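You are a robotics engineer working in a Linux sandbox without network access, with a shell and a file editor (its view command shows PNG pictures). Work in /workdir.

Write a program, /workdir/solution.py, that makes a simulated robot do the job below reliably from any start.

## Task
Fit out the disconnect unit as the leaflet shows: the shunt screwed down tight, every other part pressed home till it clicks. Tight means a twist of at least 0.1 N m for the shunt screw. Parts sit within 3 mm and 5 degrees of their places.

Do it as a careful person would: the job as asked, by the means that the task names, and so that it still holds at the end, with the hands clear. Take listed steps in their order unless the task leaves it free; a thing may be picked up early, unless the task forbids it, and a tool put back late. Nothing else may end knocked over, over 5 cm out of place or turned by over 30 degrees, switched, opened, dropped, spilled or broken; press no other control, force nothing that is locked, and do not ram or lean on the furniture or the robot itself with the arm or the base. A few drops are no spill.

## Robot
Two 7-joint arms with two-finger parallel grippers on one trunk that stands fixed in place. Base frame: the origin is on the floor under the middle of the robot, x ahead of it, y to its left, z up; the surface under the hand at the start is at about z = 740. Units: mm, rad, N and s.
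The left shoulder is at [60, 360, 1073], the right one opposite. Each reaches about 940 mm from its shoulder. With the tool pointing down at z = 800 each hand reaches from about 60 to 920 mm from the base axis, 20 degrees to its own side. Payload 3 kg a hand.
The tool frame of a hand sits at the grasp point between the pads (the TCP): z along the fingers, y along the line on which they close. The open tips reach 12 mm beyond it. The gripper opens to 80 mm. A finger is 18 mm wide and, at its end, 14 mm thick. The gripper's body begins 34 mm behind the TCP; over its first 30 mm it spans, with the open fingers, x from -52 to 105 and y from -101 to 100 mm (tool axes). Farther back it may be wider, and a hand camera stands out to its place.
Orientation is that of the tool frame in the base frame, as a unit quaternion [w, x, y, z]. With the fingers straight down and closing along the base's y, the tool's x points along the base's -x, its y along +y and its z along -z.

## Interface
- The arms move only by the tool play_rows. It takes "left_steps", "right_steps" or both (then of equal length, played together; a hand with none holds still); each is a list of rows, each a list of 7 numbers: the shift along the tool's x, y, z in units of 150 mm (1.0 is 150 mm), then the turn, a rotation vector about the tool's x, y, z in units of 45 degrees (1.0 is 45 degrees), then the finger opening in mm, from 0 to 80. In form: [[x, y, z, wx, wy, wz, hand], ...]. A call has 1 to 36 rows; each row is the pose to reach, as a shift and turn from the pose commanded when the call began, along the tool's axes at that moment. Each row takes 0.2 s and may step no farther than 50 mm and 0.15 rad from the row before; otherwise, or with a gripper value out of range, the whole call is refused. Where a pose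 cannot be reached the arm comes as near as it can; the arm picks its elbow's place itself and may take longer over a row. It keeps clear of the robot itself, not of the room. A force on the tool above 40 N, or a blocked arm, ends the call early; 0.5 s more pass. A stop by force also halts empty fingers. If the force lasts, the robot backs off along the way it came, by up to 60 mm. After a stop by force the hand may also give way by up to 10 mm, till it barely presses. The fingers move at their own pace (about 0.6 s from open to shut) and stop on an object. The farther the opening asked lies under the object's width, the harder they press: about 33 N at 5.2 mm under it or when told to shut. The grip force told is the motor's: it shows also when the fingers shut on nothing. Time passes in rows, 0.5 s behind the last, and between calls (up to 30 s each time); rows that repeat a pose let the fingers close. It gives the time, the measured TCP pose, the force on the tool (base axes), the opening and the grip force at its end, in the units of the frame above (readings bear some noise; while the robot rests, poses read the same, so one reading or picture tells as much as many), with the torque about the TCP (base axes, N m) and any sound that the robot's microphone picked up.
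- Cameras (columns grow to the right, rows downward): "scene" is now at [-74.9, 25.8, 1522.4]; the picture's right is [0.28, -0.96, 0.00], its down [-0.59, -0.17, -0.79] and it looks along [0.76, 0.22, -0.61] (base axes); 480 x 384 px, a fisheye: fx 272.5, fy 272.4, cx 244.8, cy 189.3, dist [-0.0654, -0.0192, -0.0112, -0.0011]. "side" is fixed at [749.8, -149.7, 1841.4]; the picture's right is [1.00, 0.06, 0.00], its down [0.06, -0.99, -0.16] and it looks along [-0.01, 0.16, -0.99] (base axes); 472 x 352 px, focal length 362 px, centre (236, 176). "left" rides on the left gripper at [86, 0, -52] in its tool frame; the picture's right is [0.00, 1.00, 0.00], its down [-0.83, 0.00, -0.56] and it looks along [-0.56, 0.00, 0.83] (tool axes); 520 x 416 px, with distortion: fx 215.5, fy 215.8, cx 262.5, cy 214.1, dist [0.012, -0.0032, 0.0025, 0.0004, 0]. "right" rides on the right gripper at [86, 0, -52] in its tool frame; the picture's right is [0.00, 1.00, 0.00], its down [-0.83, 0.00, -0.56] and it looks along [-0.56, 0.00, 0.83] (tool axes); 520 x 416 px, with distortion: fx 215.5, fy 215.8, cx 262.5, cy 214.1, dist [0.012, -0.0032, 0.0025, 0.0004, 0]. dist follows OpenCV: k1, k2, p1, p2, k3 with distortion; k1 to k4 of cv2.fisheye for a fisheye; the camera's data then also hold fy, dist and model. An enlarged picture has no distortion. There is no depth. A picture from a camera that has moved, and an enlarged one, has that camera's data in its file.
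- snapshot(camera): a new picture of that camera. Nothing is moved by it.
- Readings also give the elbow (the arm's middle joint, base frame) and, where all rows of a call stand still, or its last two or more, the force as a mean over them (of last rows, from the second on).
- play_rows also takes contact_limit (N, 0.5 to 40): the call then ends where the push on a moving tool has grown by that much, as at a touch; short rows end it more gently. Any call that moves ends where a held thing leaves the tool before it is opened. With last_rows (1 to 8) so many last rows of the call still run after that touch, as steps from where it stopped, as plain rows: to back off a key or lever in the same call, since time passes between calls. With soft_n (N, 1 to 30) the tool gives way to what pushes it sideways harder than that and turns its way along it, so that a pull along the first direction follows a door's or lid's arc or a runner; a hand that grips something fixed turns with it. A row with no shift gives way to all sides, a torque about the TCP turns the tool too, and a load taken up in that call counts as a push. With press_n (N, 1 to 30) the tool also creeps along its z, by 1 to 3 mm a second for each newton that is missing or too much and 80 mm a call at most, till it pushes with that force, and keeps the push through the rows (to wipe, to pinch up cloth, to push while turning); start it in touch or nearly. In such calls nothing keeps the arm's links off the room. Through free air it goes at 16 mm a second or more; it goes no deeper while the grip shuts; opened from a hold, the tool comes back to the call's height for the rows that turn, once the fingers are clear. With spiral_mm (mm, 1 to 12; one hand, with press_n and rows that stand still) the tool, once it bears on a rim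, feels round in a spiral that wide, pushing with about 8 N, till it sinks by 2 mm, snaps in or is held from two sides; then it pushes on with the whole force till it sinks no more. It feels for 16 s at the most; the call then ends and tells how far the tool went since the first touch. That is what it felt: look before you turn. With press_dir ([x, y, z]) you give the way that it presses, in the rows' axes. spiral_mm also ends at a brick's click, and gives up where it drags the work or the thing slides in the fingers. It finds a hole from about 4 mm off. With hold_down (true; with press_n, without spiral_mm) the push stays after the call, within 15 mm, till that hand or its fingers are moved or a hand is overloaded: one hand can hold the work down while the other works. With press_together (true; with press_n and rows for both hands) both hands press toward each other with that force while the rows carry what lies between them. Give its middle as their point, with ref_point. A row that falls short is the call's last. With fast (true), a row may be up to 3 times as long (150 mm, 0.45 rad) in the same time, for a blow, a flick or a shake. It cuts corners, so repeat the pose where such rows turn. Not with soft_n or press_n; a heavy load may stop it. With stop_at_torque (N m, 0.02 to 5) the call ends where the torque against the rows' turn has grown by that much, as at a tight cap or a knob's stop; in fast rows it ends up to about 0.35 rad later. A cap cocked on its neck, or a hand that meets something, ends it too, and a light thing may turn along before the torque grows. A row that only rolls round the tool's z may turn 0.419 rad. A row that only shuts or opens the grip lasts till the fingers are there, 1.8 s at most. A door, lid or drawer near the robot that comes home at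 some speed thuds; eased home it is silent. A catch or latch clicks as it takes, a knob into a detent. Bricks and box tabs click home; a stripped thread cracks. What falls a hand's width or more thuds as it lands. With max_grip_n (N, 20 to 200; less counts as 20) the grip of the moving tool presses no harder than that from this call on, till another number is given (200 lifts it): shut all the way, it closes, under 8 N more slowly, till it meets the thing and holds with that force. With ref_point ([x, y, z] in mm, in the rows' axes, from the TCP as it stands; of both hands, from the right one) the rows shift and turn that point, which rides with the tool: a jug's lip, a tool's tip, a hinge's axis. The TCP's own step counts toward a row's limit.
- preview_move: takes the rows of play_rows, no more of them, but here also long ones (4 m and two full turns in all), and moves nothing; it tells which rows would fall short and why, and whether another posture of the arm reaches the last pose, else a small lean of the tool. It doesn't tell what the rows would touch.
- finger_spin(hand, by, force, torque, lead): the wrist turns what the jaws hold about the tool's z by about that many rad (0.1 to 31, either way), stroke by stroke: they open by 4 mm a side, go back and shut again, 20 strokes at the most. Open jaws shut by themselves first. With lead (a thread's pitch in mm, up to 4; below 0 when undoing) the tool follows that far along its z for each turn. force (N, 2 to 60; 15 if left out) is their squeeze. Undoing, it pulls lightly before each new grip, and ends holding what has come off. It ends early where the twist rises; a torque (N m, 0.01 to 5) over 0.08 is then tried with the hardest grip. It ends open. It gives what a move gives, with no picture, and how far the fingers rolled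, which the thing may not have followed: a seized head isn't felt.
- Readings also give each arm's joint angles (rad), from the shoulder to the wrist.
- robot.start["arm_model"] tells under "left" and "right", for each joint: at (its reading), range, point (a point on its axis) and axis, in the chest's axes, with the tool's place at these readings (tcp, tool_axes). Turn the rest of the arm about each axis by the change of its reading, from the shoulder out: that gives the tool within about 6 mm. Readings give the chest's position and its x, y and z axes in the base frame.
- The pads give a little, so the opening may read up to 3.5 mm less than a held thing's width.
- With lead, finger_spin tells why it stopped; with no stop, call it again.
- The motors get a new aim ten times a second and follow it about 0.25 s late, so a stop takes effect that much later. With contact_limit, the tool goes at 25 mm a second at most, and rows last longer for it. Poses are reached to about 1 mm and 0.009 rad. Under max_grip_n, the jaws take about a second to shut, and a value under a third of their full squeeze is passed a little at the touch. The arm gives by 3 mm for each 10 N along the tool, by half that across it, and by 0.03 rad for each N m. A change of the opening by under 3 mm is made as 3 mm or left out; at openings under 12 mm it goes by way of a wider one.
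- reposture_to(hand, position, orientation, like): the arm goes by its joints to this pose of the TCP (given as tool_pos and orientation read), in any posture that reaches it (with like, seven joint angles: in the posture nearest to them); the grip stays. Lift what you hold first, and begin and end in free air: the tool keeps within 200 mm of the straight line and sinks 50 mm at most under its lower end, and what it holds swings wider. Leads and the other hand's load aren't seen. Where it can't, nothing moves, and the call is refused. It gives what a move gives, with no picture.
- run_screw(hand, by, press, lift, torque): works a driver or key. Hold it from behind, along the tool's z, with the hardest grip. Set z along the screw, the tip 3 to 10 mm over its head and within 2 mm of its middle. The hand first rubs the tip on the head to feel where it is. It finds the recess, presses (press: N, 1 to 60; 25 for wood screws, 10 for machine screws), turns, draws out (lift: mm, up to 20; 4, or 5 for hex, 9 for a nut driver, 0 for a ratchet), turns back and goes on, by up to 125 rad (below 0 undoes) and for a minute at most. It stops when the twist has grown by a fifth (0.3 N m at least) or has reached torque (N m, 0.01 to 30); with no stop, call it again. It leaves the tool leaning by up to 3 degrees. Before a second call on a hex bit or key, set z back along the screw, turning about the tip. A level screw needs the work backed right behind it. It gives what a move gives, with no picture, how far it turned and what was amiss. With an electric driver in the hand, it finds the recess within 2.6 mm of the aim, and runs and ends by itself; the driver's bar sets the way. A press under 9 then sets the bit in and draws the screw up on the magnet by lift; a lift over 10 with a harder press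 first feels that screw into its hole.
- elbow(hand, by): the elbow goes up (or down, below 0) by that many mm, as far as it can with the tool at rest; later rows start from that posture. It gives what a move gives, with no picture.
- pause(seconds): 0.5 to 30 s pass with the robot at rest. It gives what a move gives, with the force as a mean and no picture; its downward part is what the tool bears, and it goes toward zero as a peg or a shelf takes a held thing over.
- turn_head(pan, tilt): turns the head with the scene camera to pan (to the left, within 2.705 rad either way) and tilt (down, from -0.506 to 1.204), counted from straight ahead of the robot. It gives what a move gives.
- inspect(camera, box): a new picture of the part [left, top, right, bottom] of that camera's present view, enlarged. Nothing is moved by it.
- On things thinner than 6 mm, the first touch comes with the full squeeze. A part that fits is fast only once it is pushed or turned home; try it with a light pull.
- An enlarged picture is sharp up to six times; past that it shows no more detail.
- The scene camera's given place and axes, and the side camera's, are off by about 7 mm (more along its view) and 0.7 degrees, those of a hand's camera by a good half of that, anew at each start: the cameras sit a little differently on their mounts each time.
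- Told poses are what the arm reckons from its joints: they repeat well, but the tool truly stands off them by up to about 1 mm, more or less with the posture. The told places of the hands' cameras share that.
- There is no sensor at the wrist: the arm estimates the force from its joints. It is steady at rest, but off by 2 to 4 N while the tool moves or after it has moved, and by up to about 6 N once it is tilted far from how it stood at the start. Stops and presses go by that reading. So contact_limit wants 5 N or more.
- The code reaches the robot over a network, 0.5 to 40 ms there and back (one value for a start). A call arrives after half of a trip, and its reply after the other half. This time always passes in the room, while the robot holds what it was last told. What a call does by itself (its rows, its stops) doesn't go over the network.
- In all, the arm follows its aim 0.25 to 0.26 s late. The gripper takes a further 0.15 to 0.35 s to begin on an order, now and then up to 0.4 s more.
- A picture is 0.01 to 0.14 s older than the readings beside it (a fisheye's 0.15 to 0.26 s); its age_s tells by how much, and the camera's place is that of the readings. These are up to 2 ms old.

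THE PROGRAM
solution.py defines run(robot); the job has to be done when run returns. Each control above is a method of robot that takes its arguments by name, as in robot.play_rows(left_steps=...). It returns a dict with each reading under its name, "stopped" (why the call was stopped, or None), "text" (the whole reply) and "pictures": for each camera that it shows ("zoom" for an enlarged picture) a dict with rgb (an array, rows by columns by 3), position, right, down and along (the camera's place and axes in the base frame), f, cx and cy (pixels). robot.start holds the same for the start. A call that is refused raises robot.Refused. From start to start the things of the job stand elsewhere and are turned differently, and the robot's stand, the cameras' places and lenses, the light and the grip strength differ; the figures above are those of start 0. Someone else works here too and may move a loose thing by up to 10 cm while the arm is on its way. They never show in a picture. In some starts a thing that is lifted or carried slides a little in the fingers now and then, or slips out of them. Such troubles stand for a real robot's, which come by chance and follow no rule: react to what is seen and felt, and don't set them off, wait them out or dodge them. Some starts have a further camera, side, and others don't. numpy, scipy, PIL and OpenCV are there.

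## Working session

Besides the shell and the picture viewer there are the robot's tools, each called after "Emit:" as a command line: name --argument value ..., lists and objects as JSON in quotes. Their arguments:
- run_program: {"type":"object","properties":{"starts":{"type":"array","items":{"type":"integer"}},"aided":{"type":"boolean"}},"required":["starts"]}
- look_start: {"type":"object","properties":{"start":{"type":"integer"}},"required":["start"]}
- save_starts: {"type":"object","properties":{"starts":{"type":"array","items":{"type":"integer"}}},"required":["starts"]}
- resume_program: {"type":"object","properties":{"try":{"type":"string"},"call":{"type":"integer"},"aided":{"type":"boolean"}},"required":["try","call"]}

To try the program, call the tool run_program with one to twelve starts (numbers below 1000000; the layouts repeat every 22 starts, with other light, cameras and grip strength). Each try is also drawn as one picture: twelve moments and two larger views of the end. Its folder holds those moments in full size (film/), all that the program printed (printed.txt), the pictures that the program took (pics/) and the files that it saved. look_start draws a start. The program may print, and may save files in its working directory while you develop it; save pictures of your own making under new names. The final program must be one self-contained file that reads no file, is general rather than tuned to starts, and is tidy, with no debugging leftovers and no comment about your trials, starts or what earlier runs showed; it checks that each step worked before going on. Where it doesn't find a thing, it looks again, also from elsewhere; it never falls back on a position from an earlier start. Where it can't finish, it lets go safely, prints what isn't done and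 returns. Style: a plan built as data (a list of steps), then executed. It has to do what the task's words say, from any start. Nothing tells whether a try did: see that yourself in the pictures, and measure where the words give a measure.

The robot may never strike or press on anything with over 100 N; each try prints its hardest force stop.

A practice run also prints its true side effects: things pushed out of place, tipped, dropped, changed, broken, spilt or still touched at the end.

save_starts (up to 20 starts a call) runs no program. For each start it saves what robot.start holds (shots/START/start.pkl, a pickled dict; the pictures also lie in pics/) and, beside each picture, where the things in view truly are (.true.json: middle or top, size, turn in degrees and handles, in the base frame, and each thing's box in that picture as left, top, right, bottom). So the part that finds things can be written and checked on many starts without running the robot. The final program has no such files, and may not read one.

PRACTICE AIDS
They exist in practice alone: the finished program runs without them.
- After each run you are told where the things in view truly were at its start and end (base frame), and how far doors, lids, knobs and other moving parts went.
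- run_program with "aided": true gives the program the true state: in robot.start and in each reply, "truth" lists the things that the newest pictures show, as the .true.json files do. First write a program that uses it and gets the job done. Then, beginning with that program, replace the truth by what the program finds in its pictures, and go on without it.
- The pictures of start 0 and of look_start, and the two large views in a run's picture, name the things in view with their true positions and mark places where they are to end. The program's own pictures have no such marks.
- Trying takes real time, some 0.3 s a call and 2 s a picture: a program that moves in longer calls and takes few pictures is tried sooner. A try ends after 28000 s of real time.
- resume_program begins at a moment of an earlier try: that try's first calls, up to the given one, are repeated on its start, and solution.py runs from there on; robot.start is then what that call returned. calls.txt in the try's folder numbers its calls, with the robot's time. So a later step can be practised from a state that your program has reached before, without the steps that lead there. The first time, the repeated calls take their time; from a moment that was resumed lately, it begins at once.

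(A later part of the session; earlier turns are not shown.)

```bash
cd /workdir && cat src/4_bench.py
```

```text
# ---------------------------------------------------------------- the bench

# Where a hand's camera looks for things: the point (y counts to the hand's own side), its distance, yaw and tilt.
LOOKOUTS = [((700, 230), 370, 180, 38), ((920, 380), 470, 180, 60), ((800, 60), 340, 180, 34), ((760, 400), 350, 150, 34),
            ((720, 200), 400, 0, 0), ((600, 100), 340, 90, 20), ((600, 400), 340, 90, 20)]
ON_BENCH = [4, 4, 0.6, 0.2, 0.2, 4]     # how far a thing that stands upright may be from where it is thought to be
TUMBLED = [8, 8, 6, 12, 12, 12]         # the same for one that has fallen
HOVER = 45.0                            # how high over a thing the hand stops to look at it


def on_bench(places):
    return (abs(np.subtract(places, (780, 0))) < (225, 640)).all(1)


class Bench:
    """What is known about the things on the bench, and the arms' ways among them."""

    def __init__(self, robot):
        self.robot = robot
        self.arms = {side: Arm(robot, side) for side in ("left", "right")}
        self.poses = {}     # the things that stand somewhere
        self.stands = {}    # the trays that they were laid out on, as (pose, boxes)
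        self.handled = {}   # the things that have been picked up, and where each was last known to be
        self.fallen = set()     # those that have been found lying somewhere
        self.missed = Counter()     # how often each thing has been looked for in vain
        self.balked = []    # the poses of a hand at which a grip did not come off

    def columns(self, but=None):
        top = np.array([[[400, -900, 0], [1200, 900, BENCH_TOP]]])
        return ([(np.eye(4), top), *self.stands.values()]
                + [(pose, boxes_of(kind_of(name).solids)) for name, pose in self.poses.items() if name != but])

    def note(self, name, pose):
        self.poses[name], kind = pose, kind_of(name)
        if kind.stand and abs(pose[2, 3] - BENCH_TOP - kind.rest) < 2.5 and pose[2, 2] > 0.99:
            self.stands[name] = pose, boxes_of(kind.stand)

    def forget(self, name):
        """Forgets where a thing is, and what may have been moved with it. Returns the things to look for."""
        kind, lost = kind_of(name), [name]
        if name in self.stands and name not in self.handled:
            mates = [other for other in self.stands if kind_of(other).side == kind.side]
            self.stands = {other: stand for other, stand in self.stands.items() if other not in mates}
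            lost = [other for other in mates if other not in self.handled]
        self.poses = {other: pose for other, pose in self.poses.items() if other not in (*lost, kind.base)}
        return [kind.base] + [name] * (name in self.handled) if kind.base else lost

    def holder(self, name):
        return next((arm for arm in self.arms.values() if arm.held == name), None)

    def other(self, arm):
        return self.arms["left" if arm.side == "right" else "right"]

    def by_side(self, side):
        """The arms, the one of that side first."""
        return self.arms[side], self.other(self.arms[side])

    def by_nearness(self, pose):
        return self.by_side("left" if pose[1, 3] > 0 else "right")

    def sight(self, picture, name):
        """A thing in a picture, with all that may hide it."""
        arm, screens = picture.arm, [(picture.tool, hand_boxes(picture.opening)[:-1])]
        screens += [(self.other(arm).pose, hand_boxes(self.other(arm).opening))]
        screens += [(raised(pose, -1), boxes) for pose, boxes in self.stands.values()]
        others = {**self.poses, **({arm.held: picture.tool @ arm.hold} if arm.held else {})}
        for other, pose in others.items():
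            kind = kind_of(other)
            if other != name and (name != "unit" or distance(pose, self.poses.get(name, pose)) < 250):
                screens.append((raised(pose, -1), boxes_of([solid for solid in kind.solids if solid.colour or not kind.clear])))
        return Sight(picture.hues() if kind_of(name).shiny else picture, kind_of(name).solids, screens)

    # ---- ways

    def gap(self, arm, pose, columns):
        """How far the hand and what it holds stay from the columns."""
        points = [surface_points(hand_boxes(arm.jaws), 16)]
        if arm.held:
            points.append(carry(arm.hold, surface_points(boxes_of(kind_of(arm.held).solids), 16)))
        return clearance(carry(pose, np.vstack(points)), columns)

    def route(self, arm, goal):
        """Stops on a way to the goal that leads over whatever stands between, clear of the other hand and within reach."""
        start, other = arm.aim, self.other(arm)
        columns = self.columns() + [(other.pose, hand_boxes(other.jaws))]
        if other.held:
            columns.append((other.pose @ other.hold, boxes_of(kind_of(other.held).solids)))
        needed = min(20, self.gap(arm, start, columns) - 1, self.gap(arm, goal, columns) - 1)
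        lowest_slack = min(0, arm.slack(start), arm.slack(goal)) - 6

        def drawn_in(pose, height, pull):
            inward = (arm.shoulder - pose[:3, 3])[:2]
            return shift(*inward * pull / norm(inward), max(0, BENCH_TOP + height - pose[2, 3])) @ pose

        ways = sorted(itertools.product((0, 140, 190, 240, 290, 340, 400, 460), (0, 40, 80, 140, 220)), key=sum)
        for height, pull in ways:
            stops = [start, drawn_in(start, height, 0), drawn_in(start, height, pull), drawn_in(goal, height, pull),
                     drawn_in(goal, height, 0), goal]
            for route in (stops, stops[:1] + stops[2:4] + stops[5:]):
                route = [b for a, b in zip(route, route[1:]) if not np.allclose(a, b)] + [goal]
                poses = arm.through(route, 20)
                if (all(arm.slack(pose) >= lowest_slack for pose in poses)
                        and all(self.gap(arm, pose, columns) >= needed for pose in poses)):
                    return route
        raise Trouble(f"the {arm.side} arm finds no free way")

    def travel(self, arm, goal):
        if not np.allclose(arm.aim, goal) or abs(arm.jaws - arm.opening) > 12:
            for _ in range(2):
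                if arm.wound():
                    self.park(arm)
                arm.move(*self.route(arm, goal))
                log("joints", arm.side, arm.joints)  # DEV
                if not arm.wound():
                    break

    def park(self, arm):
        """Takes the hand to its resting place, and the arm into its easy posture."""
        goal = shift(720, 470 * arm.sign, 1220 if arm.held == "driver" else 1070) @ pointing(-90 * arm.sign, 0)
        if distance(arm.pose, goal) > 5:
            arm.play(arm.through(self.route(arm, goal), 30))
        if distance(arm.pose, goal) > 5 or abs(arm.joints - EASY_POSTURE).max() > 1:
            if arm.reply["stopped"] or arm.pose[2, 3] < goal[2, 3] - 120:
                raise Trouble(f"the {arm.side} arm does not get away from the work")
            log("UNWIND", arm.side, arm.joints, six(arm.pose))  # DEV
            arm.unwind(goal)
            log("unwound", arm.side, arm.joints, six(arm.pose))  # DEV

    def plain_view(self, arm):
        """The nearest pose, turned as now, at which the camera sees nothing but bench and trays behind the held thing."""
        things = [(pose, boxes_of(kind_of(name).solids)) for name, pose in self.poses.items()]
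        around = carry(arm.hold, surface_points(boxes_of(kind_of(arm.held).solids) + [[-3], [3]], 12))
        for way in sorted(itertools.product(range(-160, 41, 40), range(-80, 81, 40), range(0, 121, 30)), key=norm):
            tool = shift(*way) @ arm.aim
            behind = any(np.isfinite(ray_entries((inv(pose) @ tool @ arm.mount)[:3, 3], carry(inv(pose) @ tool, around), boxes)).any()
                         for pose, boxes in things)
            if not behind and (not any(way) or tool[0, 3] > 640 and arm.slack(tool) > 0 and self.gap(arm, tool, self.columns()) > 15):
                return tool
        return arm.aim

    def use(self, side):
        """The arm of that side, with the other one out of its way."""
        self.park(self.other(self.arms[side]))
        return self.arms[side]

    # ---- finding

    def close_look(self, arm, name, pose, margin=8.0):
        return arm.look(carry(pose, corners_of(solid for solid in kind_of(name).solids if solid.colour)), margin)

    def measure(self, arm, name, guess, radius=10.0):
        """The thing's pose from where the camera is now, or None if it isn't seen near the guess."""
        sight = self.sight(self.close_look(arm, name, guess, radius + 3), name)
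        near = align(sight, guess, radius)
        eye, spot = sight.picture.camera[:3, 3], kind_of(name).spot
        near[:3, 3] = eye + (near[:3, 3] - eye) * (guess[2, 3] - eye[2]) / (near[2, 3] - eye[2])
        spread = [4, 4, 1, 2, 2, 4] if name in self.fallen else ON_BENCH
        starts = [start @ turn(z=angle) for start in (guess, near) for angle in range(0, 360, 90 if kind_of(name).keyed else 360)]
        fits = (fit_pose([sight], start, spread, about=shift(*carry(start, spot))) for start in starts)
        pose, share = max(fits, key=lambda fitted: fitted[1])
        log("measured", name, difference(guess, pose), round(share, 2), keep=(sight, pose))  # DEV
        return pose if share > 0.5 else None

    def look_again(self, arm, name):
        """Measures a thing anew from where the camera is, or else looks for it elsewhere. Returns whether it was there."""
        seen = self.measure(arm, name, self.poses[name])
        if seen is None:
            self.find(arm, self.forget(name))
        else:
            self.note(name, seen)
        return seen is not None

    def spot(self, arm, picture, name):
        """Looks all over a picture for a thing that stands as it was laid out."""
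        kind = kind_of(name)
        taken = [(pose, boxes_of(kind_of(other).solids)) for other, pose in self.poses.items()]

        def free(places, _):
            return on_bench(places) & (ground(places, taken) < BENCH_TOP + kind.rest + 3)

        best, least = None, 0.68
        for guess in search(picture, kind, [kind.laid_out()], free):
            screens = [(raised(guess, -1), boxes_of(kind.stand))] if kind.stand else []
            sight = self.sight(self.close_look(arm, name, guess, 14), name)._replace(screens=screens)
            back = inv(sight.picture.camera)
            for angle in range(0, kind.symmetry, 90):
                pose, share = fit_pose([sight], guess @ turn(z=angle), [5, 5, 2, 0.3, 0.3, 6], (4, 3, 2, 1.2, 0.8))
                share *= len(outline(sight, back @ pose).points) / max(len(outline(sight, back @ pose, margin=-999).points), 1)
                log('spot', name, six(pose)[[0, 1, 2, 5]], round(share, 2))  # DEV
                if share > least and all(distance(pose, other) > 14 for other, _ in taken):
                    best, least = pose, share
            if least > 0.85:
                break
        if best is not None:
            self.note(name, shift(*best[:2, 3], BENCH_TOP + kind.rest) @ turn(z=heading(best) % kind.symmetry - kind.symmetry))

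    def vantages(self, arm, point, away):
        """Poses from which the camera looks at a point, each from another side."""
        columns = self.columns()
        for yaw in (180, 60, 120, 0, 210):
            views = (arm.facing(point, far, -yaw * arm.sign, tilt) for far in (away, away + 60) for tilt in (20, 5, 35, 50, 65))
            views = (view for view in views if arm.slack(view) > 5 and self.gap(arm, view, columns) > 25)
            yield from itertools.islice((view for view in views if arm.reaches([view])), 1)

    def lying(self, picture, name, around=None, keep=8):
        """The likeliest poses of a thing that may lie anyhow on the bench or on other things, in all or around a point."""
        kind, columns = kind_of(name), self.columns()

        def borne(places, height):
            near = on_bench(places) if around is None else norm(places - around[:2], axis=1) < 25
            return near & (kind.clear | (abs(ground(places, columns) - height + 3) < 9))

        lies = [kind.laid_out(), *itertools.product(BENCH_TOP + np.arange(0, 73, 18), kind.tumbles())]
        return search(picture, kind, lies, borne, keep)

    def fit_lying(self, name, sights, guesses, rough=True):
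        """The pose near one of the guesses that suits the pictures best, and the share of the outlines that is seen so."""
        kind, columns = kind_of(name), self.columns()

        def merit(fitted):
            pose, share = fitted
            corners, body = carry(pose, corners_of(kind.solids)), carry(pose, corners_of(kind.body()))
            under = np.minimum(ground(corners[:, :2], columns), max(BENCH_TOP, body[:, 2].min()))
            in_its_slot = name in self.stands and distance(self.stands[name][0], pose) < 4
            buried = 0 if in_its_slot else (under - corners[:, 2]).max()
            return sum(support(sight, pose, share - 0.4 - 0.03 * max(0, buried - 3)) for sight in sights)

        reaches = ((16, 11, 8) * kind.bulky + (6, 4, 3, 2)) * rough + (1.5, 1.2, 0.8, 0.5)
        return max((fit_pose(sights, guess, TUMBLED, reaches, about=shift(*carry(guess, kind.spot))) for guess in guesses), key=merit)

    def spot_fallen(self, arm, picture, name):
        """Looks all over a picture for a thing that has fallen, then at the likeliest places from close by and two sides."""
        kind, leads = kind_of(name), []
        for guess in self.lying(picture, name, keep=40):
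            point = carry(guess, kind.spot)
            apart = (norm(point - carry(other, kind.spot)) > 25 + kind.radius() * (share > 0.75) for other, share in leads)
            if len(leads) < 6 and all(apart):
                sight = self.sight(arm.look(point, kind.radius() + 15), name)
                leads.append(self.fit_lying(name, [sight], [guess] + self.lying(sight.picture, name, point)))
                log("lead", name, six(leads[-1][0]), round(leads[-1][1], 2), keep=(sight, leads[-1][0]))  # DEV
        for guess, share in sorted(leads, key=lambda lead: -lead[1])[:3]:
            if share > 0.55:
                sights, guesses, point = [], [guess], carry(guess, kind.spot)
                for view in itertools.islice(self.vantages(arm, point, 120 + kind.radius()), 2):
                    self.travel(arm, view)
                    sights.append(self.sight(arm.look(point, kind.radius() + 20), name))
                    guesses += self.lying(sights[-1].picture, name, point)
                pose, _ = self.fit_lying(name, sights, guesses)
                pose, share = self.fit_lying(name, sights, [pose @ alike for alike in kind.near_likenesses()], rough=False)
                for sight in sights: log("fallen", name, six(pose), round(share, 2), keep=(sight, pose))  # DEV
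                if share > 0.67:
                    self.fallen.add(name)
                    return self.note(name, kind.levelled(pose))

    def find(self, arm, names):
        """Looks for the things from one lookout after another; for one that has been handled, first where it last was."""
        self.use(arm.side).jaws = 80.0
        views = [(view, self.handled[name][:3, 3]) for name in names if name in self.handled
                 for view in itertools.islice(self.vantages(arm, [*self.handled[name][:2, 3], BENCH_TOP], 280), 2)]
        views += [(arm.facing((x, y * arm.sign, BENCH_TOP), away, -yaw * arm.sign, tilt), None) for (x, y), away, yaw, tilt in LOOKOUTS]
        for view, point in views:
            names = [name for name in names if name not in self.poses]
            if names:
                self.travel(arm, view)
                picture = arm.look() if point is None else arm.look([*point[:2], BENCH_TOP], 160)
                for name in names:
                    (self.spot_fallen if name in self.handled else self.spot)(arm, picture, name)

    def locate(self, name):
        """Where the thing is; the empty hands look for it if that isn't known."""
        kind = kind_of(name)
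        if name not in self.poses and kind.base:
            self.note(name, raised(self.locate(kind.base), kind.rest))
        for arm in self.by_nearness(self.handled[name]) if name in self.handled else self.by_side(kind.side):
            if name not in self.poses and not arm.held and self.missed[name] < 2:
                self.find(arm, [name])
        if name not in self.poses:
            self.missed[name] += 1
            raise Trouble(f"the {name} is not to be found")
        return self.poses[name]

    def calibrate(self, arm):
        """Works out how the camera sits on the hand: its turn from three views of the unit, its place from the fingers."""
        unit, sights, seen = self.poses["unit"], [], []
        for yaw, tilt, opening in ((180, 30, 30), (90, -15, 55), (0, -12, 76)):
            arm.jaws, columns = float(opening), self.columns()
            views = (arm.facing(carry(unit, (0, 0, 45)), away, -yaw * arm.sign, tilt) for away in range(170, 400, 30))
            self.travel(arm, next(pose for pose in views if self.gap(arm, pose, columns) > 25))
            sights.append(self.sight(arm.look(), "unit"))
            pose, _ = fit_pose(sights[-1:], align(sights[-1], unit, 24), [15, 15, 15, 1, 1, 2], (5, 4, 3, 2, 1.2, 0.7))
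            seen.append(inv(sights[-1].picture.camera) @ pose)
        pictures = [sight.picture for sight in sights]

        def unit_views(numbers):
            return [inv(picture.tool @ arm.told_mount @ offset(numbers)) @ unit @ offset(numbers[6:]) for picture in pictures]

        spread, corners = np.array([4, 4, 6, 0.6, 0.6, 0.6, 8, 8, 1, 0.1, 0.1, 3]), [[-80, -30, 47], [-80, 30, 47], [80, 0, 60]]
        start = least_squares(lambda numbers: np.r_[numbers / spread, np.ravel(
            [carry(a, corners) - carry(b, corners) for a, b in zip(unit_views(numbers), seen)])], np.zeros(12)).x
        numbers, share = fit(sights, unit_views, spread, (2, 1.2, 0.7, 0.5), start)
        mount = arm.told_mount @ offset(numbers)
        fingers = [Sight(picture, finger_solids(picture.opening), []) for picture in pictures]
        finer, finger_share = fit(fingers, lambda six: [inv(mount @ offset(six))] * 3, [1, 1, 1, 0.02, 0.02, 0.05], (2, 1.2, 0.8, 0.5))
        if share < 0.6 or finger_share < 0.4:
            raise Trouble(f"the {arm.side} camera does not show the unit and the fingers where they should be")
        arm.mount, self.poses["unit"] = mount @ offset(finer), unit @ offset(numbers[6:])
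        log("calibrated", arm.side, numbers, share, finer, finger_share)  # DEV

    # ---- grasps

    def awkwardness(self, arm, tool, opening, columns):
        """How badly a pose of the hand suits the arm's reach and the room among the columns; infinite if not at all."""
        slack = min(arm.slack(tool), arm.slack(raised(tool, HOVER)))
        if slack < -8:
            return np.inf
        fingers, body = (clearance(carry(tool, points), columns) for points in hand_points(opening))
        balks = sum(norm(difference(tool, other)) < 20 for other in self.balked)
        if fingers < -0.5 or body < 3 or balks > 1:
            return np.inf
        return (max(0, 12 - slack) / 8 + max(0, -slack) + 3 * max(0, 2 - fingers) + max(0, 14 - body) / 2
                + 20 * abs(tool[2, 1]) + abs(arm.yaw(tool) + 120 * arm.sign) / 900 + 4 * balks)

    def taking(self, arm, name, pose, gap=TAKE_GAP):
        """A surcharge on grasps: how awkward it is for the arm to hold the thing so at this pose."""
        boxes = boxes_of(kind_of(name).solids)
        columns = self.columns(but=name) + [(raised(pose, -under), boxes) for under in ((0,) if upright(pose) else (0, 8, 16, 28))]
        return lambda grasp: self.awkwardness(arm, pose @ inv(grasp.hold), grasp.width + gap, columns)

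    def leaving(self, arm, name, place):
        """A surcharge on grasps: how awkward it is for the arm to leave the thing at this place, turned as suits it best."""
        there = self.taking(arm, name, place, LEAVE_GAP)
        return lambda grasp: cost_of(choose(name, [grasp._replace(cost=0)], there))

    def suited(self, arm, name, places, grasps):
        """Those of the grasps by which the arm can leave the thing at one of the places, the best first."""
        ways = [self.leaving(arm, name, place) for place in places]
        return by_cost(grasp._replace(cost=grasp.cost + min(way(grasp) + rank for rank, way in enumerate(ways))) for grasp in grasps)

    def free_places(self, arm, name):
        """Places on this arm's side of the bench that are clear of all else; first those with room for a hand all round."""
        kind, columns = kind_of(name), self.columns(but=name)[1:]
        points, hand = surface_points(boxes_of(kind.solids), 15), surface_points([[(-95, -95, 35), (95, 95, 35)]], 15)
        lays = [shift(*-carry(lay, (0, 0, kind.spot[2]))[:2], -carry(lay, points)[:, 2].min()) @ lay for lay in kind.lays]
        spots = [shift(x, y * arm.sign, BENCH_TOP) for y in (280, 360, 440, 200, 500, 560) for x in (740, 680, 800, 630)]
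        spots.sort(key=lambda spot: clearance(carry(spot, hand), columns) < 5)
        places = (spot @ turn(z=yaw) @ lay for lay in lays for spot in spots for yaw in (90, 0, 45, 135))
        return (place for place in places if clearance(carry(place, points), columns) > 25)
```

```bash
cd /workdir && grep -n "spot cover" runs/044_start231/trace.txt | awk '$NF>0.35' | head -40 | cut -c1-220; grep -n -i "trouble\|not to be" runs/044_start231/trace.txt | head | cut -c1-200; cat runs/044_start231/printed.txt | head; ls runs/044_start231 | head -20
```

```text
1114:spot cover [831.64 233.76 736.99 -90.8 ] 0.66
1142:spot cover [833.17 236.26 741.08 -90.5 ] 0.61
1146:spot cover [832.53 235.33 741.56 -90.55] 0.62
1291:spot cover [833.46 231.47 741.36 -90.53] 0.94
317:TROUBLE 1 the right arm was stopped: stopped in row 2 (right hand): the held thing left the tool; the commanded pose is now the measured one at ['lay_in', 'fetch', 'pick', 'lift', 'move'] call 116
1180:TROUBLE 2 the cover is not to be found at ['press_home', 'fetch', 'pick', 'plan_grasp', 'locate'] call 594
lay the shunt in its nest: the right arm was stopped: stopped in row 2 (right hand): the held thing left the tool; the commanded pose is now the measured one
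press the cover home: the cover is not to be found
The unit is fitted out.
calls.txt
film
film.png
k001.jpg
k001.pkl
k002.jpg
k002.pkl
k003.jpg
k003.pkl
k004.jpg
k004.pkl
k005.jpg
k005.pkl
k006.jpg
k006.pkl
k007.jpg
k007.pkl
k008.jpg
k008.pkl
k009.jpg
```

```bash
cd /workdir && cat src/2_vision.py
```

```text
# ---------------------------------------------------------------- seeing

# Axes that box in a cylinder along x closely.
ROUND_AXES = np.array([[1, 0, 0]] + [[0, np.cos(angle), np.sin(angle)] for angle in np.arange(8) * np.pi / 8])
# Points on a thing's outline: in its frame, in the picture, their outward normals there, and their tints.
Outline = namedtuple("Outline", "points pixels normals tints")
# Solids to be fitted to a picture, and the (pose, boxes) of things that may hide them.
Sight = namedtuple("Sight", "picture solids screens")


class Picture:
    """An enlarged picture, with the tool's pose and the jaws' opening at the time."""

    def __init__(self, data, arm):
        self.image = cv2.GaussianBlur(data["rgb"].astype(np.float32), (0, 0), 0.8)
        self.focal, self.centre = data["f"], np.array([data["cx"], data["cy"]])
        self.tool, self.opening, self.arm = arm.pose, arm.opening, arm

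    @property
    def camera(self):
        return self.tool @ self.arm.mount

    def hues(self):
        """The same picture with light and shade evened out."""
        even = copy.copy(self)
        even.image = 150 * self.image / (self.image.max(2, keepdims=True) + 12)
        return even

    def pixels(self, points):
        """Where points of the camera's frame appear."""
        return self.focal * points[..., :2] / points[..., 2:] + self.centre

    def shows(self, pixels, margin=5):
        return ((pixels > margin) & (pixels < np.array(self.image.shape[1::-1]) - margin)).all(-1)

    def scale(self, point):
        """Pixels for each mm at a point of the base frame."""
        return self.focal / max(carry(inv(self.camera), point)[2], 30)

    def mask(self, colour):
        hue, saturation, value = cv2.split(cv2.cvtColor(self.image / 255, cv2.COLOR_RGB2HSV))
        hue = wrap(hue, 120)
        low, high, pale, deep = HUES[colour]
        bright = np.median(value) * (1.05 if colour == "white" else 0.35)
        return (hue >= low) & (hue <= high) & (saturation >= pale) & (saturation <= deep) & (value > min(bright, 0.85))


def camera_pose(data):
    pose = shift(*data["position"])
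    pose[:3, :3] = Rotation.from_matrix(np.c_[data["right"], data["down"], data["along"]]).as_matrix()
    return pose


def ray_entries(eye, points, boxes):
    """For each ray from the eye through a point, and each box: where it enters (1 is at the point), or infinity."""
    ways = points - eye
    ways = np.where(abs(ways) < 1e-9, 1e-9, ways)[:, None]
    a, b = (boxes[:, 0] - eye) / ways, (boxes[:, 1] - eye) / ways
    first, last = np.minimum(a, b).max(2), np.maximum(a, b).min(2)
    return np.where((first < last) & (last > 0), first, np.inf)


def outline(sight, view, spacing=5.0, margin=5):
    """The visible outline of the solids, to within margin of the picture's rim; view is their pose in the camera's frame."""
    picture, pieces = sight.picture, []
    for index, solid in enumerate(sight.solids):
        ahead = carry(view, solid.corners)
        if solid.colour is None or ahead[:, 2].min() < 5:
            continue
        flat = picture.pixels(ahead)
        start = cv2.convexHull(flat.astype(np.float32), returnPoints=False)[:, 0]
        end = np.roll(start, -1)
        sides = flat[end] - flat[start]
        lengths = norm(sides, axis=1) + 1e-9
        if lengths.sum() < 10 and not np.ptp(solid.corners[:, 2]):
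            continue
        count = int(np.clip(lengths.sum() / spacing, 10, 400))
        along = (np.arange(count) + 0.5) / count * lengths.sum()
        k = np.searchsorted(np.cumsum(lengths), along)
        left = ((np.cumsum(lengths)[k] - along) / lengths[k])[:, None]
        pieces.append(np.c_[solid.corners[start[k]] * left + solid.corners[end[k]] * (1 - left),
                            sides[k, ::-1] * [1, -1] / lengths[k, None],
                            np.tile(TINTS[solid.colour] / (norm(TINTS[solid.colour]) + 1e-9), (count, 1)), np.full(count, index)])
    table = np.vstack(pieces + [np.zeros((0, 9))])
    table = table[picture.shows(picture.pixels(carry(view, table[:, :3])), margin)]
    ahead, normals, owner = carry(view, table[:, :3]), table[:, 3:5], table[:, 8].astype(int)
    axes = ROUND_AXES if any(solid.round for solid in sight.solids) else np.eye(3)
    boxes = boxes_of(sight.solids, axes)
    bulky = (boxes[:, 1] - boxes[:, 0]).min(1) > 0
    colours = np.array([str(solid.colour) for solid in sight.solids])
    others = bulky & (owner[:, None] != np.arange(len(boxes)))
    hidden, back = np.zeros(len(table), bool), inv(view)
    for aside in (-2.0, 2.5):
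        beside = ahead + np.c_[normals * aside * ahead[:, 2:] / picture.focal, np.zeros(len(table))]
        entries = np.where(others, ray_entries(axes @ back[:3, 3], carry(back, beside) @ axes.T, boxes), np.inf)
        first = entries.min(1)
        alike = bulky[owner] & (colours[owner] == colours[entries.argmin(1)]) & np.isfinite(first)
        hidden |= (first < 1 - 1.2 / ahead[:, 2]) | (aside > 0) & alike
        for pose, screen in sight.screens:
            into = inv(pose) @ picture.camera
            hidden |= (ray_entries(into[:3, 3], carry(into, beside), screen) < 1).any(1)
    return Outline(table[~hidden, :3], picture.pixels(ahead[~hidden]), normals[~hidden], table[~hidden, 5:8])


def find_edges(sight, line, reach):
    """The edge of the right tint within reach (pixels) of each point of an outline, and how distinct it is (0 to 1)."""
    steps = np.arange(-reach - 1, reach + 1.01, 0.5)
    profile = 0.0
    for aside in (-1.2, 0.0, 1.2):
        at = (line.pixels + aside * line.normals[:, ::-1] * [1, -1])[:, None] + steps[:, None] * line.normals[:, None]
        profile = profile + cv2.remap(sight.picture.image, at.astype(np.float32), None, cv2.INTER_LINEAR,
                                      borderMode=cv2.BORDER_REPLICATE) / 3
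    slope = profile[:, :-2] - profile[:, 2:]
    slope = np.where(line.tints.any(1, keepdims=True), (slope * line.tints[:, None]).sum(2), norm(slope, axis=2))
    before, here, after = slope[:, :-2], slope[:, 1:-1], slope[:, 2:]
    merit = np.where((here >= before) & (here >= after), here * np.exp(-0.5 * (steps[2:-2] / reach) ** 2), -1.0)
    best = np.arange(len(merit)), merit.argmax(1)
    bend = np.minimum(before[best] - 2 * here[best] + after[best], -1e-6)
    found = steps[2:-2][best[1]] + 0.25 * np.clip((before[best] - after[best]) / bend, -2, 2)
    return line.pixels + found[:, None] * line.normals, np.clip((here[best] - 2) / 5, 0, 1) * (merit[best] > 0)


def fit(sights, views, spread, reaches=(3, 2, 1.2, 0.7, 0.5), start=None):
    """Adjusts some numbers, expected within spread of zero, till the outlines lie on the pictures' edges.

    views(numbers) gives each sight's pose in its camera's frame. Edges are sought within each of the reaches (mm) in turn.
    Returns the numbers and the share of the outlines that was seen.
    """
    spread = np.maximum(spread, 1e-4)
    numbers, share = np.zeros(len(spread)) if start is None else np.array(start, float), 0.0
    for reach in reaches:
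        seen = []
        for index, (sight, view) in enumerate(zip(sights, views(numbers))):
            line = outline(sight, view)
            if len(line.points):
                scale = sight.picture.focal / np.median(carry(view, line.points)[:, 2])
                seen.append((index, line, scale, *find_edges(sight, line, max(2.0, reach * scale))))
        if sum(len(line.points) for _, line, *_ in seen) < 10:
            return numbers, 0.0

        def misses(values):
            poses = views(values)
            return np.concatenate([((sights[k].picture.pixels(carry(poses[k], line.points)) - edges) * line.normals).sum(1)
                                   / scale for k, line, scale, edges, _ in seen])

        distinct = np.concatenate([weights for *_, weights in seen])
        grain = np.concatenate([np.full(len(weights), 1 / scale) for _, _, scale, _, weights in seen])
        miss = misses(numbers)
        slopes = np.array([misses(numbers + 0.01 * unit) - miss for unit in np.eye(len(numbers))]).T / 0.01
        change = np.zeros(len(numbers))
        for _ in range(6):
            weight = distinct / (1 + ((miss + slopes @ change) / np.maximum(0.3 * reach, 0.5 * grain)) ** 2) / (0.3 + grain) ** 2
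            change = np.linalg.solve(slopes.T @ (slopes * weight[:, None]) + np.diag(spread ** -2.0),
                                     -slopes.T @ (weight * miss) - numbers / spread ** 2)
        numbers = numbers + change
        share = np.mean(distinct * (abs(miss + slopes @ change) < 0.3 + 0.7 * grain))
    return numbers, share


def fit_pose(sights, guess, spread, reaches=(3, 2, 1.2, 0.7, 0.5), about=None):
    """The pose near the guess that suits the pictures best; spread is in the axes of about, or else of the guess."""
    about = guess if about is None else about
    backs, rest = [inv(sight.picture.camera) @ about for sight in sights], inv(about) @ guess
    numbers, share = fit(sights, lambda six: [back @ offset(six) @ rest for back in backs], spread, reaches)
    return about @ offset(numbers) @ rest, share


def share_across(sight, pose, ways):
    """The share of the outline that is seen at this pose among those parts that a shift would move; the least for the ways."""
    picture, back = sight.picture, inv(sight.picture.camera)
    line = outline(sight, back @ pose)
    if len(line.points) < 10:
        return 0.0
    scale = picture.focal / np.median(carry(back @ pose, line.points)[:, 2])
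    edges, distinct = find_edges(sight, line, max(2.0, 0.5 * scale))
    seen = distinct * (norm(edges - line.pixels, axis=1) < 0.3 * scale + 0.7)
    moves = (picture.pixels(carry(back @ shift(*way) @ pose, line.points)) - line.pixels for way in ways)
    return min(np.average(seen, weights=(move * line.normals).sum(1) ** 2 + 1e-9) for move in moves)


def support(sight, pose, share):
    """How much of the outline speaks for a pose: the given share of it, less where steel should be but colour shows."""
    view = inv(sight.picture.camera) @ pose
    steel = [solid if solid.colour == "steel" else solid._replace(colour=None) for solid in sight.solids]
    line = outline(sight._replace(solids=steel), view)
    columns, rows = np.rint(line.pixels - 2 * line.normals).astype(int).T
    stained = np.sum(~sight.picture.mask("steel")[rows, columns]) if len(rows) else 0
    return share * len(outline(sight, view).points) - stained


class Contrast:
    """Tells how well an outline, moved about in a picture, meets edges there within about blur pixels."""

    def __init__(self, picture, blur):
        smooth = cv2.GaussianBlur(picture.image, (0, 0), blur)
        level = smooth.max(2, keepdims=True) + 30
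        self.slopes = np.stack([np.gradient(smooth, axis=axis) * blur / level for axis in (1, 0)], 2)
        self.picture = picture

    def rate(self, line, moves):
        """A rate for each move; a move is one shift in pixels for all points of the outline, or one for each."""
        every = np.flatnonzero(line.tints.any(1))[::1 + len(line.points) // 150]
        if len(every) < 8:
            return np.zeros(len(moves))
        at = line.pixels[every] + (moves[:, None] if moves.ndim == 2 else moves[:, every])
        inside = self.picture.shows(at, 1)
        at = np.rint(at * inside[..., None]).astype(int)
        wanted = -line.normals[every, :, None] * line.tints[every, None, :]
        return (np.tanh(np.einsum("mpac,pac->mp", self.slopes[at[..., 1], at[..., 0]], wanted) / 0.06) * inside).mean(1)


def align(sight, guess, radius):
    """The guess, shifted across the line of sight by up to radius (mm) to where its outline meets most edges."""
    picture = sight.picture
    view = inv(picture.camera) @ guess
    line = outline(sight, view, 3)
    if len(line.points) < 8:
        return guess
    scale = picture.focal / np.median(carry(view, line.points)[:, 2])
    grid = np.mgrid[-12:13, -12:13].reshape(2, -1).T * radius / 12
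    rates = Contrast(picture, max(1.0, scale * radius / 10)).rate(line, grid * scale)
    best = grid[(rates * (1 - 0.15 * (norm(grid, axis=1) / radius) ** 2)).argmax()]
    return shift(*picture.camera[:3, :2] @ best) @ guess


def slides(sight, guess, pads):
    """Likely poses of a thing that may have slid and turned between the pads."""
    picture, back = sight.picture, inv(sight.picture.camera)
    contrast = Contrast(picture, max(1.0, 0.7 * picture.scale(pads[:3, 3])))
    shifts = np.mgrid[-12:13, 0:1, -8:17].reshape(3, -1).T @ pads[:3, :3].T
    for pitch in range(-36, 37, 6):
        pose = pads @ turn(y=pitch) @ inv(pads) @ guess
        line = outline(sight, back @ pose, 6)
        rates = contrast.rate(line, picture.pixels(carry(back, carry(pose, line.points) + shifts[:, None])) - line.pixels)
        yield shift(*shifts[(rates - norm(shifts, axis=1) / 150).argmax()]) @ pose


def search(picture, kind, lies, allowed, keep=8):
    """The likeliest poses of a thing in a picture, best first.

    lies are pairs of the height of a surface and the thing's pose on it, but for its place and heading.
    allowed(places, height) tells at which places (n x 2) there is such a surface.
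    """
    camera, contrast, found = picture.camera, None, []
    back, eye, in_tool = inv(camera), camera[:3, 3], inv(picture.tool)
    rows, columns = np.nonzero(picture.mask(kind.colour))
    rays = np.c_[(np.c_[columns, rows] - picture.centre) / picture.focal, np.ones(len(rows))] @ camera[:3, :3].T
    behind_hand = ray_entries(carry(in_tool, eye), carry(in_tool, eye + rays), hand_boxes(picture.opening)[:-1])
    rays = rays[(rays[:, 2] < -0.3) & np.isinf(behind_hand).all(1)]
    corners = corners_of(solid for solid in kind.solids if solid.colour)
    for height, lie in lies:
        level, span = height + carry(lie, kind.spot)[2], norm(np.ptp(carry(lie, corners)[:, :2], axis=0))
        seeds = np.unique(np.rint((eye + rays * (level - eye[2]) / rays[:, 2:])[:, :2] / 2) @ (1, 1j))
        seeds = 2 * np.c_[seeds.real, seeds.imag]
        seeds = seeds[allowed(seeds, height)]
        tiles = np.unique(seeds // 50 @ (1, 1j), return_inverse=True)[1]
        surface = (shift(z=height - 1), np.array([[[0, -2000, -100], [2000, 2000, 0]]]))
        for tile in np.flatnonzero(np.bincount(tiles) > 3):
            places = np.c_[seeds[tiles == tile], np.full((tiles == tile).sum(), level)]
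            middle = places.mean(0)
            contrast = contrast or Contrast(picture, max(1.0, 1.3 * picture.scale(middle)))
            moves = picture.pixels(carry(back, places)) - picture.pixels(carry(back, middle))
            for yaw in np.arange(0, kind.symmetry if abs(lie[2, 2]) > 0.99 else 360, min(10, np.degrees(7 / span))):
                about_spot = turn(z=yaw) @ shift(*-carry(lie, kind.spot)) @ lie
                line = outline(Sight(picture, kind.solids, [surface]), back @ shift(*middle) @ about_spot, 3, -999)
                rates = contrast.rate(line, moves)
                found.append((rates.max(), shift(*places[rates.argmax()]) @ about_spot))
    best = []
    for rate, pose in sorted(found, key=lambda entry: -entry[0]):
        if len(best) < keep and rate > 0.2 and all(distance(pose, other) > 8 or kind.angle(pose, other) > 25 for other in best):
            best.append(pose)
    return best
```

```bash
cd /workdir && sed -n '1105,1182p' runs/044_start231/trace.txt | cut -c1-170 | grep -v "spot cover.* 0\.[0-2][0-9]*$" | head -50; sed -n '1280,1296p' runs/044_start231/trace.txt | cut -c1-170; grep -n "spot cover" runs/044_start231/trace.txt | cut -d: -f1 | tr '\n' ' ' | cut -c1-900
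```

```text
spot cover [831.64 233.76 736.99 -90.8 ] 0.66
  [576] 800.3 play_rows r  p[726.6, -380.2, 996.6] F[0.9, -0.4, 1.5] o79.5 g0.0 
joints right [-0.29  0.29  0.27  2.04 -0.9   0.43 -1.92]
  [580] 809.3 play_rows r  p[580.3, -201.3, 1016.5] F[-0.3, 0.7, 0.0] o79.5 g0.0 
joints right [ 0.01  0.05  0.29  2.16 -0.01  0.93  0.3 ]
spot cover [833.17 236.26 741.08 -90.5 ] 0.61
spot cover [832.53 235.33 741.56 -90.55] 0.62
  [590] 818.1 play_rows r  p[600.2, -121.4, 989.6] F[-0.7, -0.9, 0.2] o79.5 g0.0 
joints right [ 0.13  0.33  0.41  1.85 -0.46  1.21 -0.82]
  [593] 824.5 play_rows r  p[600.4, -421.9, 989.1] F[-1.3, 1.2, 1.2] o79.5 g0.0 
joints right [-0.2   0.09  0.18  2.19 -0.47  0.91 -1.29]
TROUBLE 2 the cover is not to be found at ['press_home', 'fetch', 'pick', 'plan_grasp', 'locate'] call 594
STATE t2 call 594 t 824.5
  [595] 830.4 play_rows l  p[720.1, 469.8, 1069.6] F[1.1, -0.9, 0.2] o80.0 g0.1 
spot cover [754.62 116.   739.91  94.67] 0.09
spot cover [903.35 213.66 740.14  -1.35] 0.09
spot cover [903.72 211.38 740.    87.89] 0.0
spot cover [904.25 211.06 739.98 178.53] 0.03
spot cover [903.72 211.38 740.   -92.11] 0.0
spot cover [756.96 126.72 740.   174.64] 0.08
spot cover [755.85 123.26 740.04 -95.21] 0.04
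spot cover [756.35 125.71 740.23  -3.58] 0.07
spot cover [755.04 124.97 739.9   85.12] 0.05
  [629] 853.7 play_rows l  p[722.8, 375.1, 1007.2] F[1.3, -0.1, 0.1] o80.0 g0.1 
joints left [-0.42  0.28  0.41  2.05 -0.95  0.46 -1.88]
spot cover [833.46 231.47 741.36 -90.53] 0.94
spot cover [835.17 232.03 739.94  -1.32] 0.0
spot cover [834.56 237.92 738.24  88.85] 0.21
spot cover [ 834.93  232.11  739.73 -179.74] 0.01
  [632] 859.9 play_rows l  p[833.3, 236.0, 848.4] F[-0.7, -0.1, -0.5] o22.5 g0.1 
joints left [-0.23  1.12  0.57  1.05 -0.22  1.04 -1.43]
48 49 50 51 52 53 54 55 56 57 58 59 60 61 62 63 64 65 66 67 68 69 70 71 72 73 74 75 76 77 78 79 96 97 98 99 100 101 102 103 104 105 106 107 108 109 110 111 112 113 114 115 116 117 118 119 120 121 122 123 124 125 126 127 130 131 132 133 134 135 136 137 138 139 140 141 142 143 144 145 146 147 148 149 150 151 152 153 154 155 156 157 158 159 160 161 164 165 166 167 168 169 170 171 172 173 174 175 176 177 178 179 180 181 182 183 184 185 186 187 188 189 190 191 192 193 194 195 198 199 200 201 202 203 204 205 206 207 208 209 210 211 212 213 214 215 216 217 218 219 220 221 222 223 224 225 226 227 228 229 232 233 234 235 236 237 238 239 240 241 242 243 244 245 246 247 248 249 250 251 252 253 254 255 256 257 258 259 260 261 262 263 266 267 268 269 270 271 272 273 274 275 276 277 278 279 280 281 282 283 284 285 286 287 288 289 290 291 292 293 294 295 296 297 803 804 805 806 807 808 809 810 811 812 
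```

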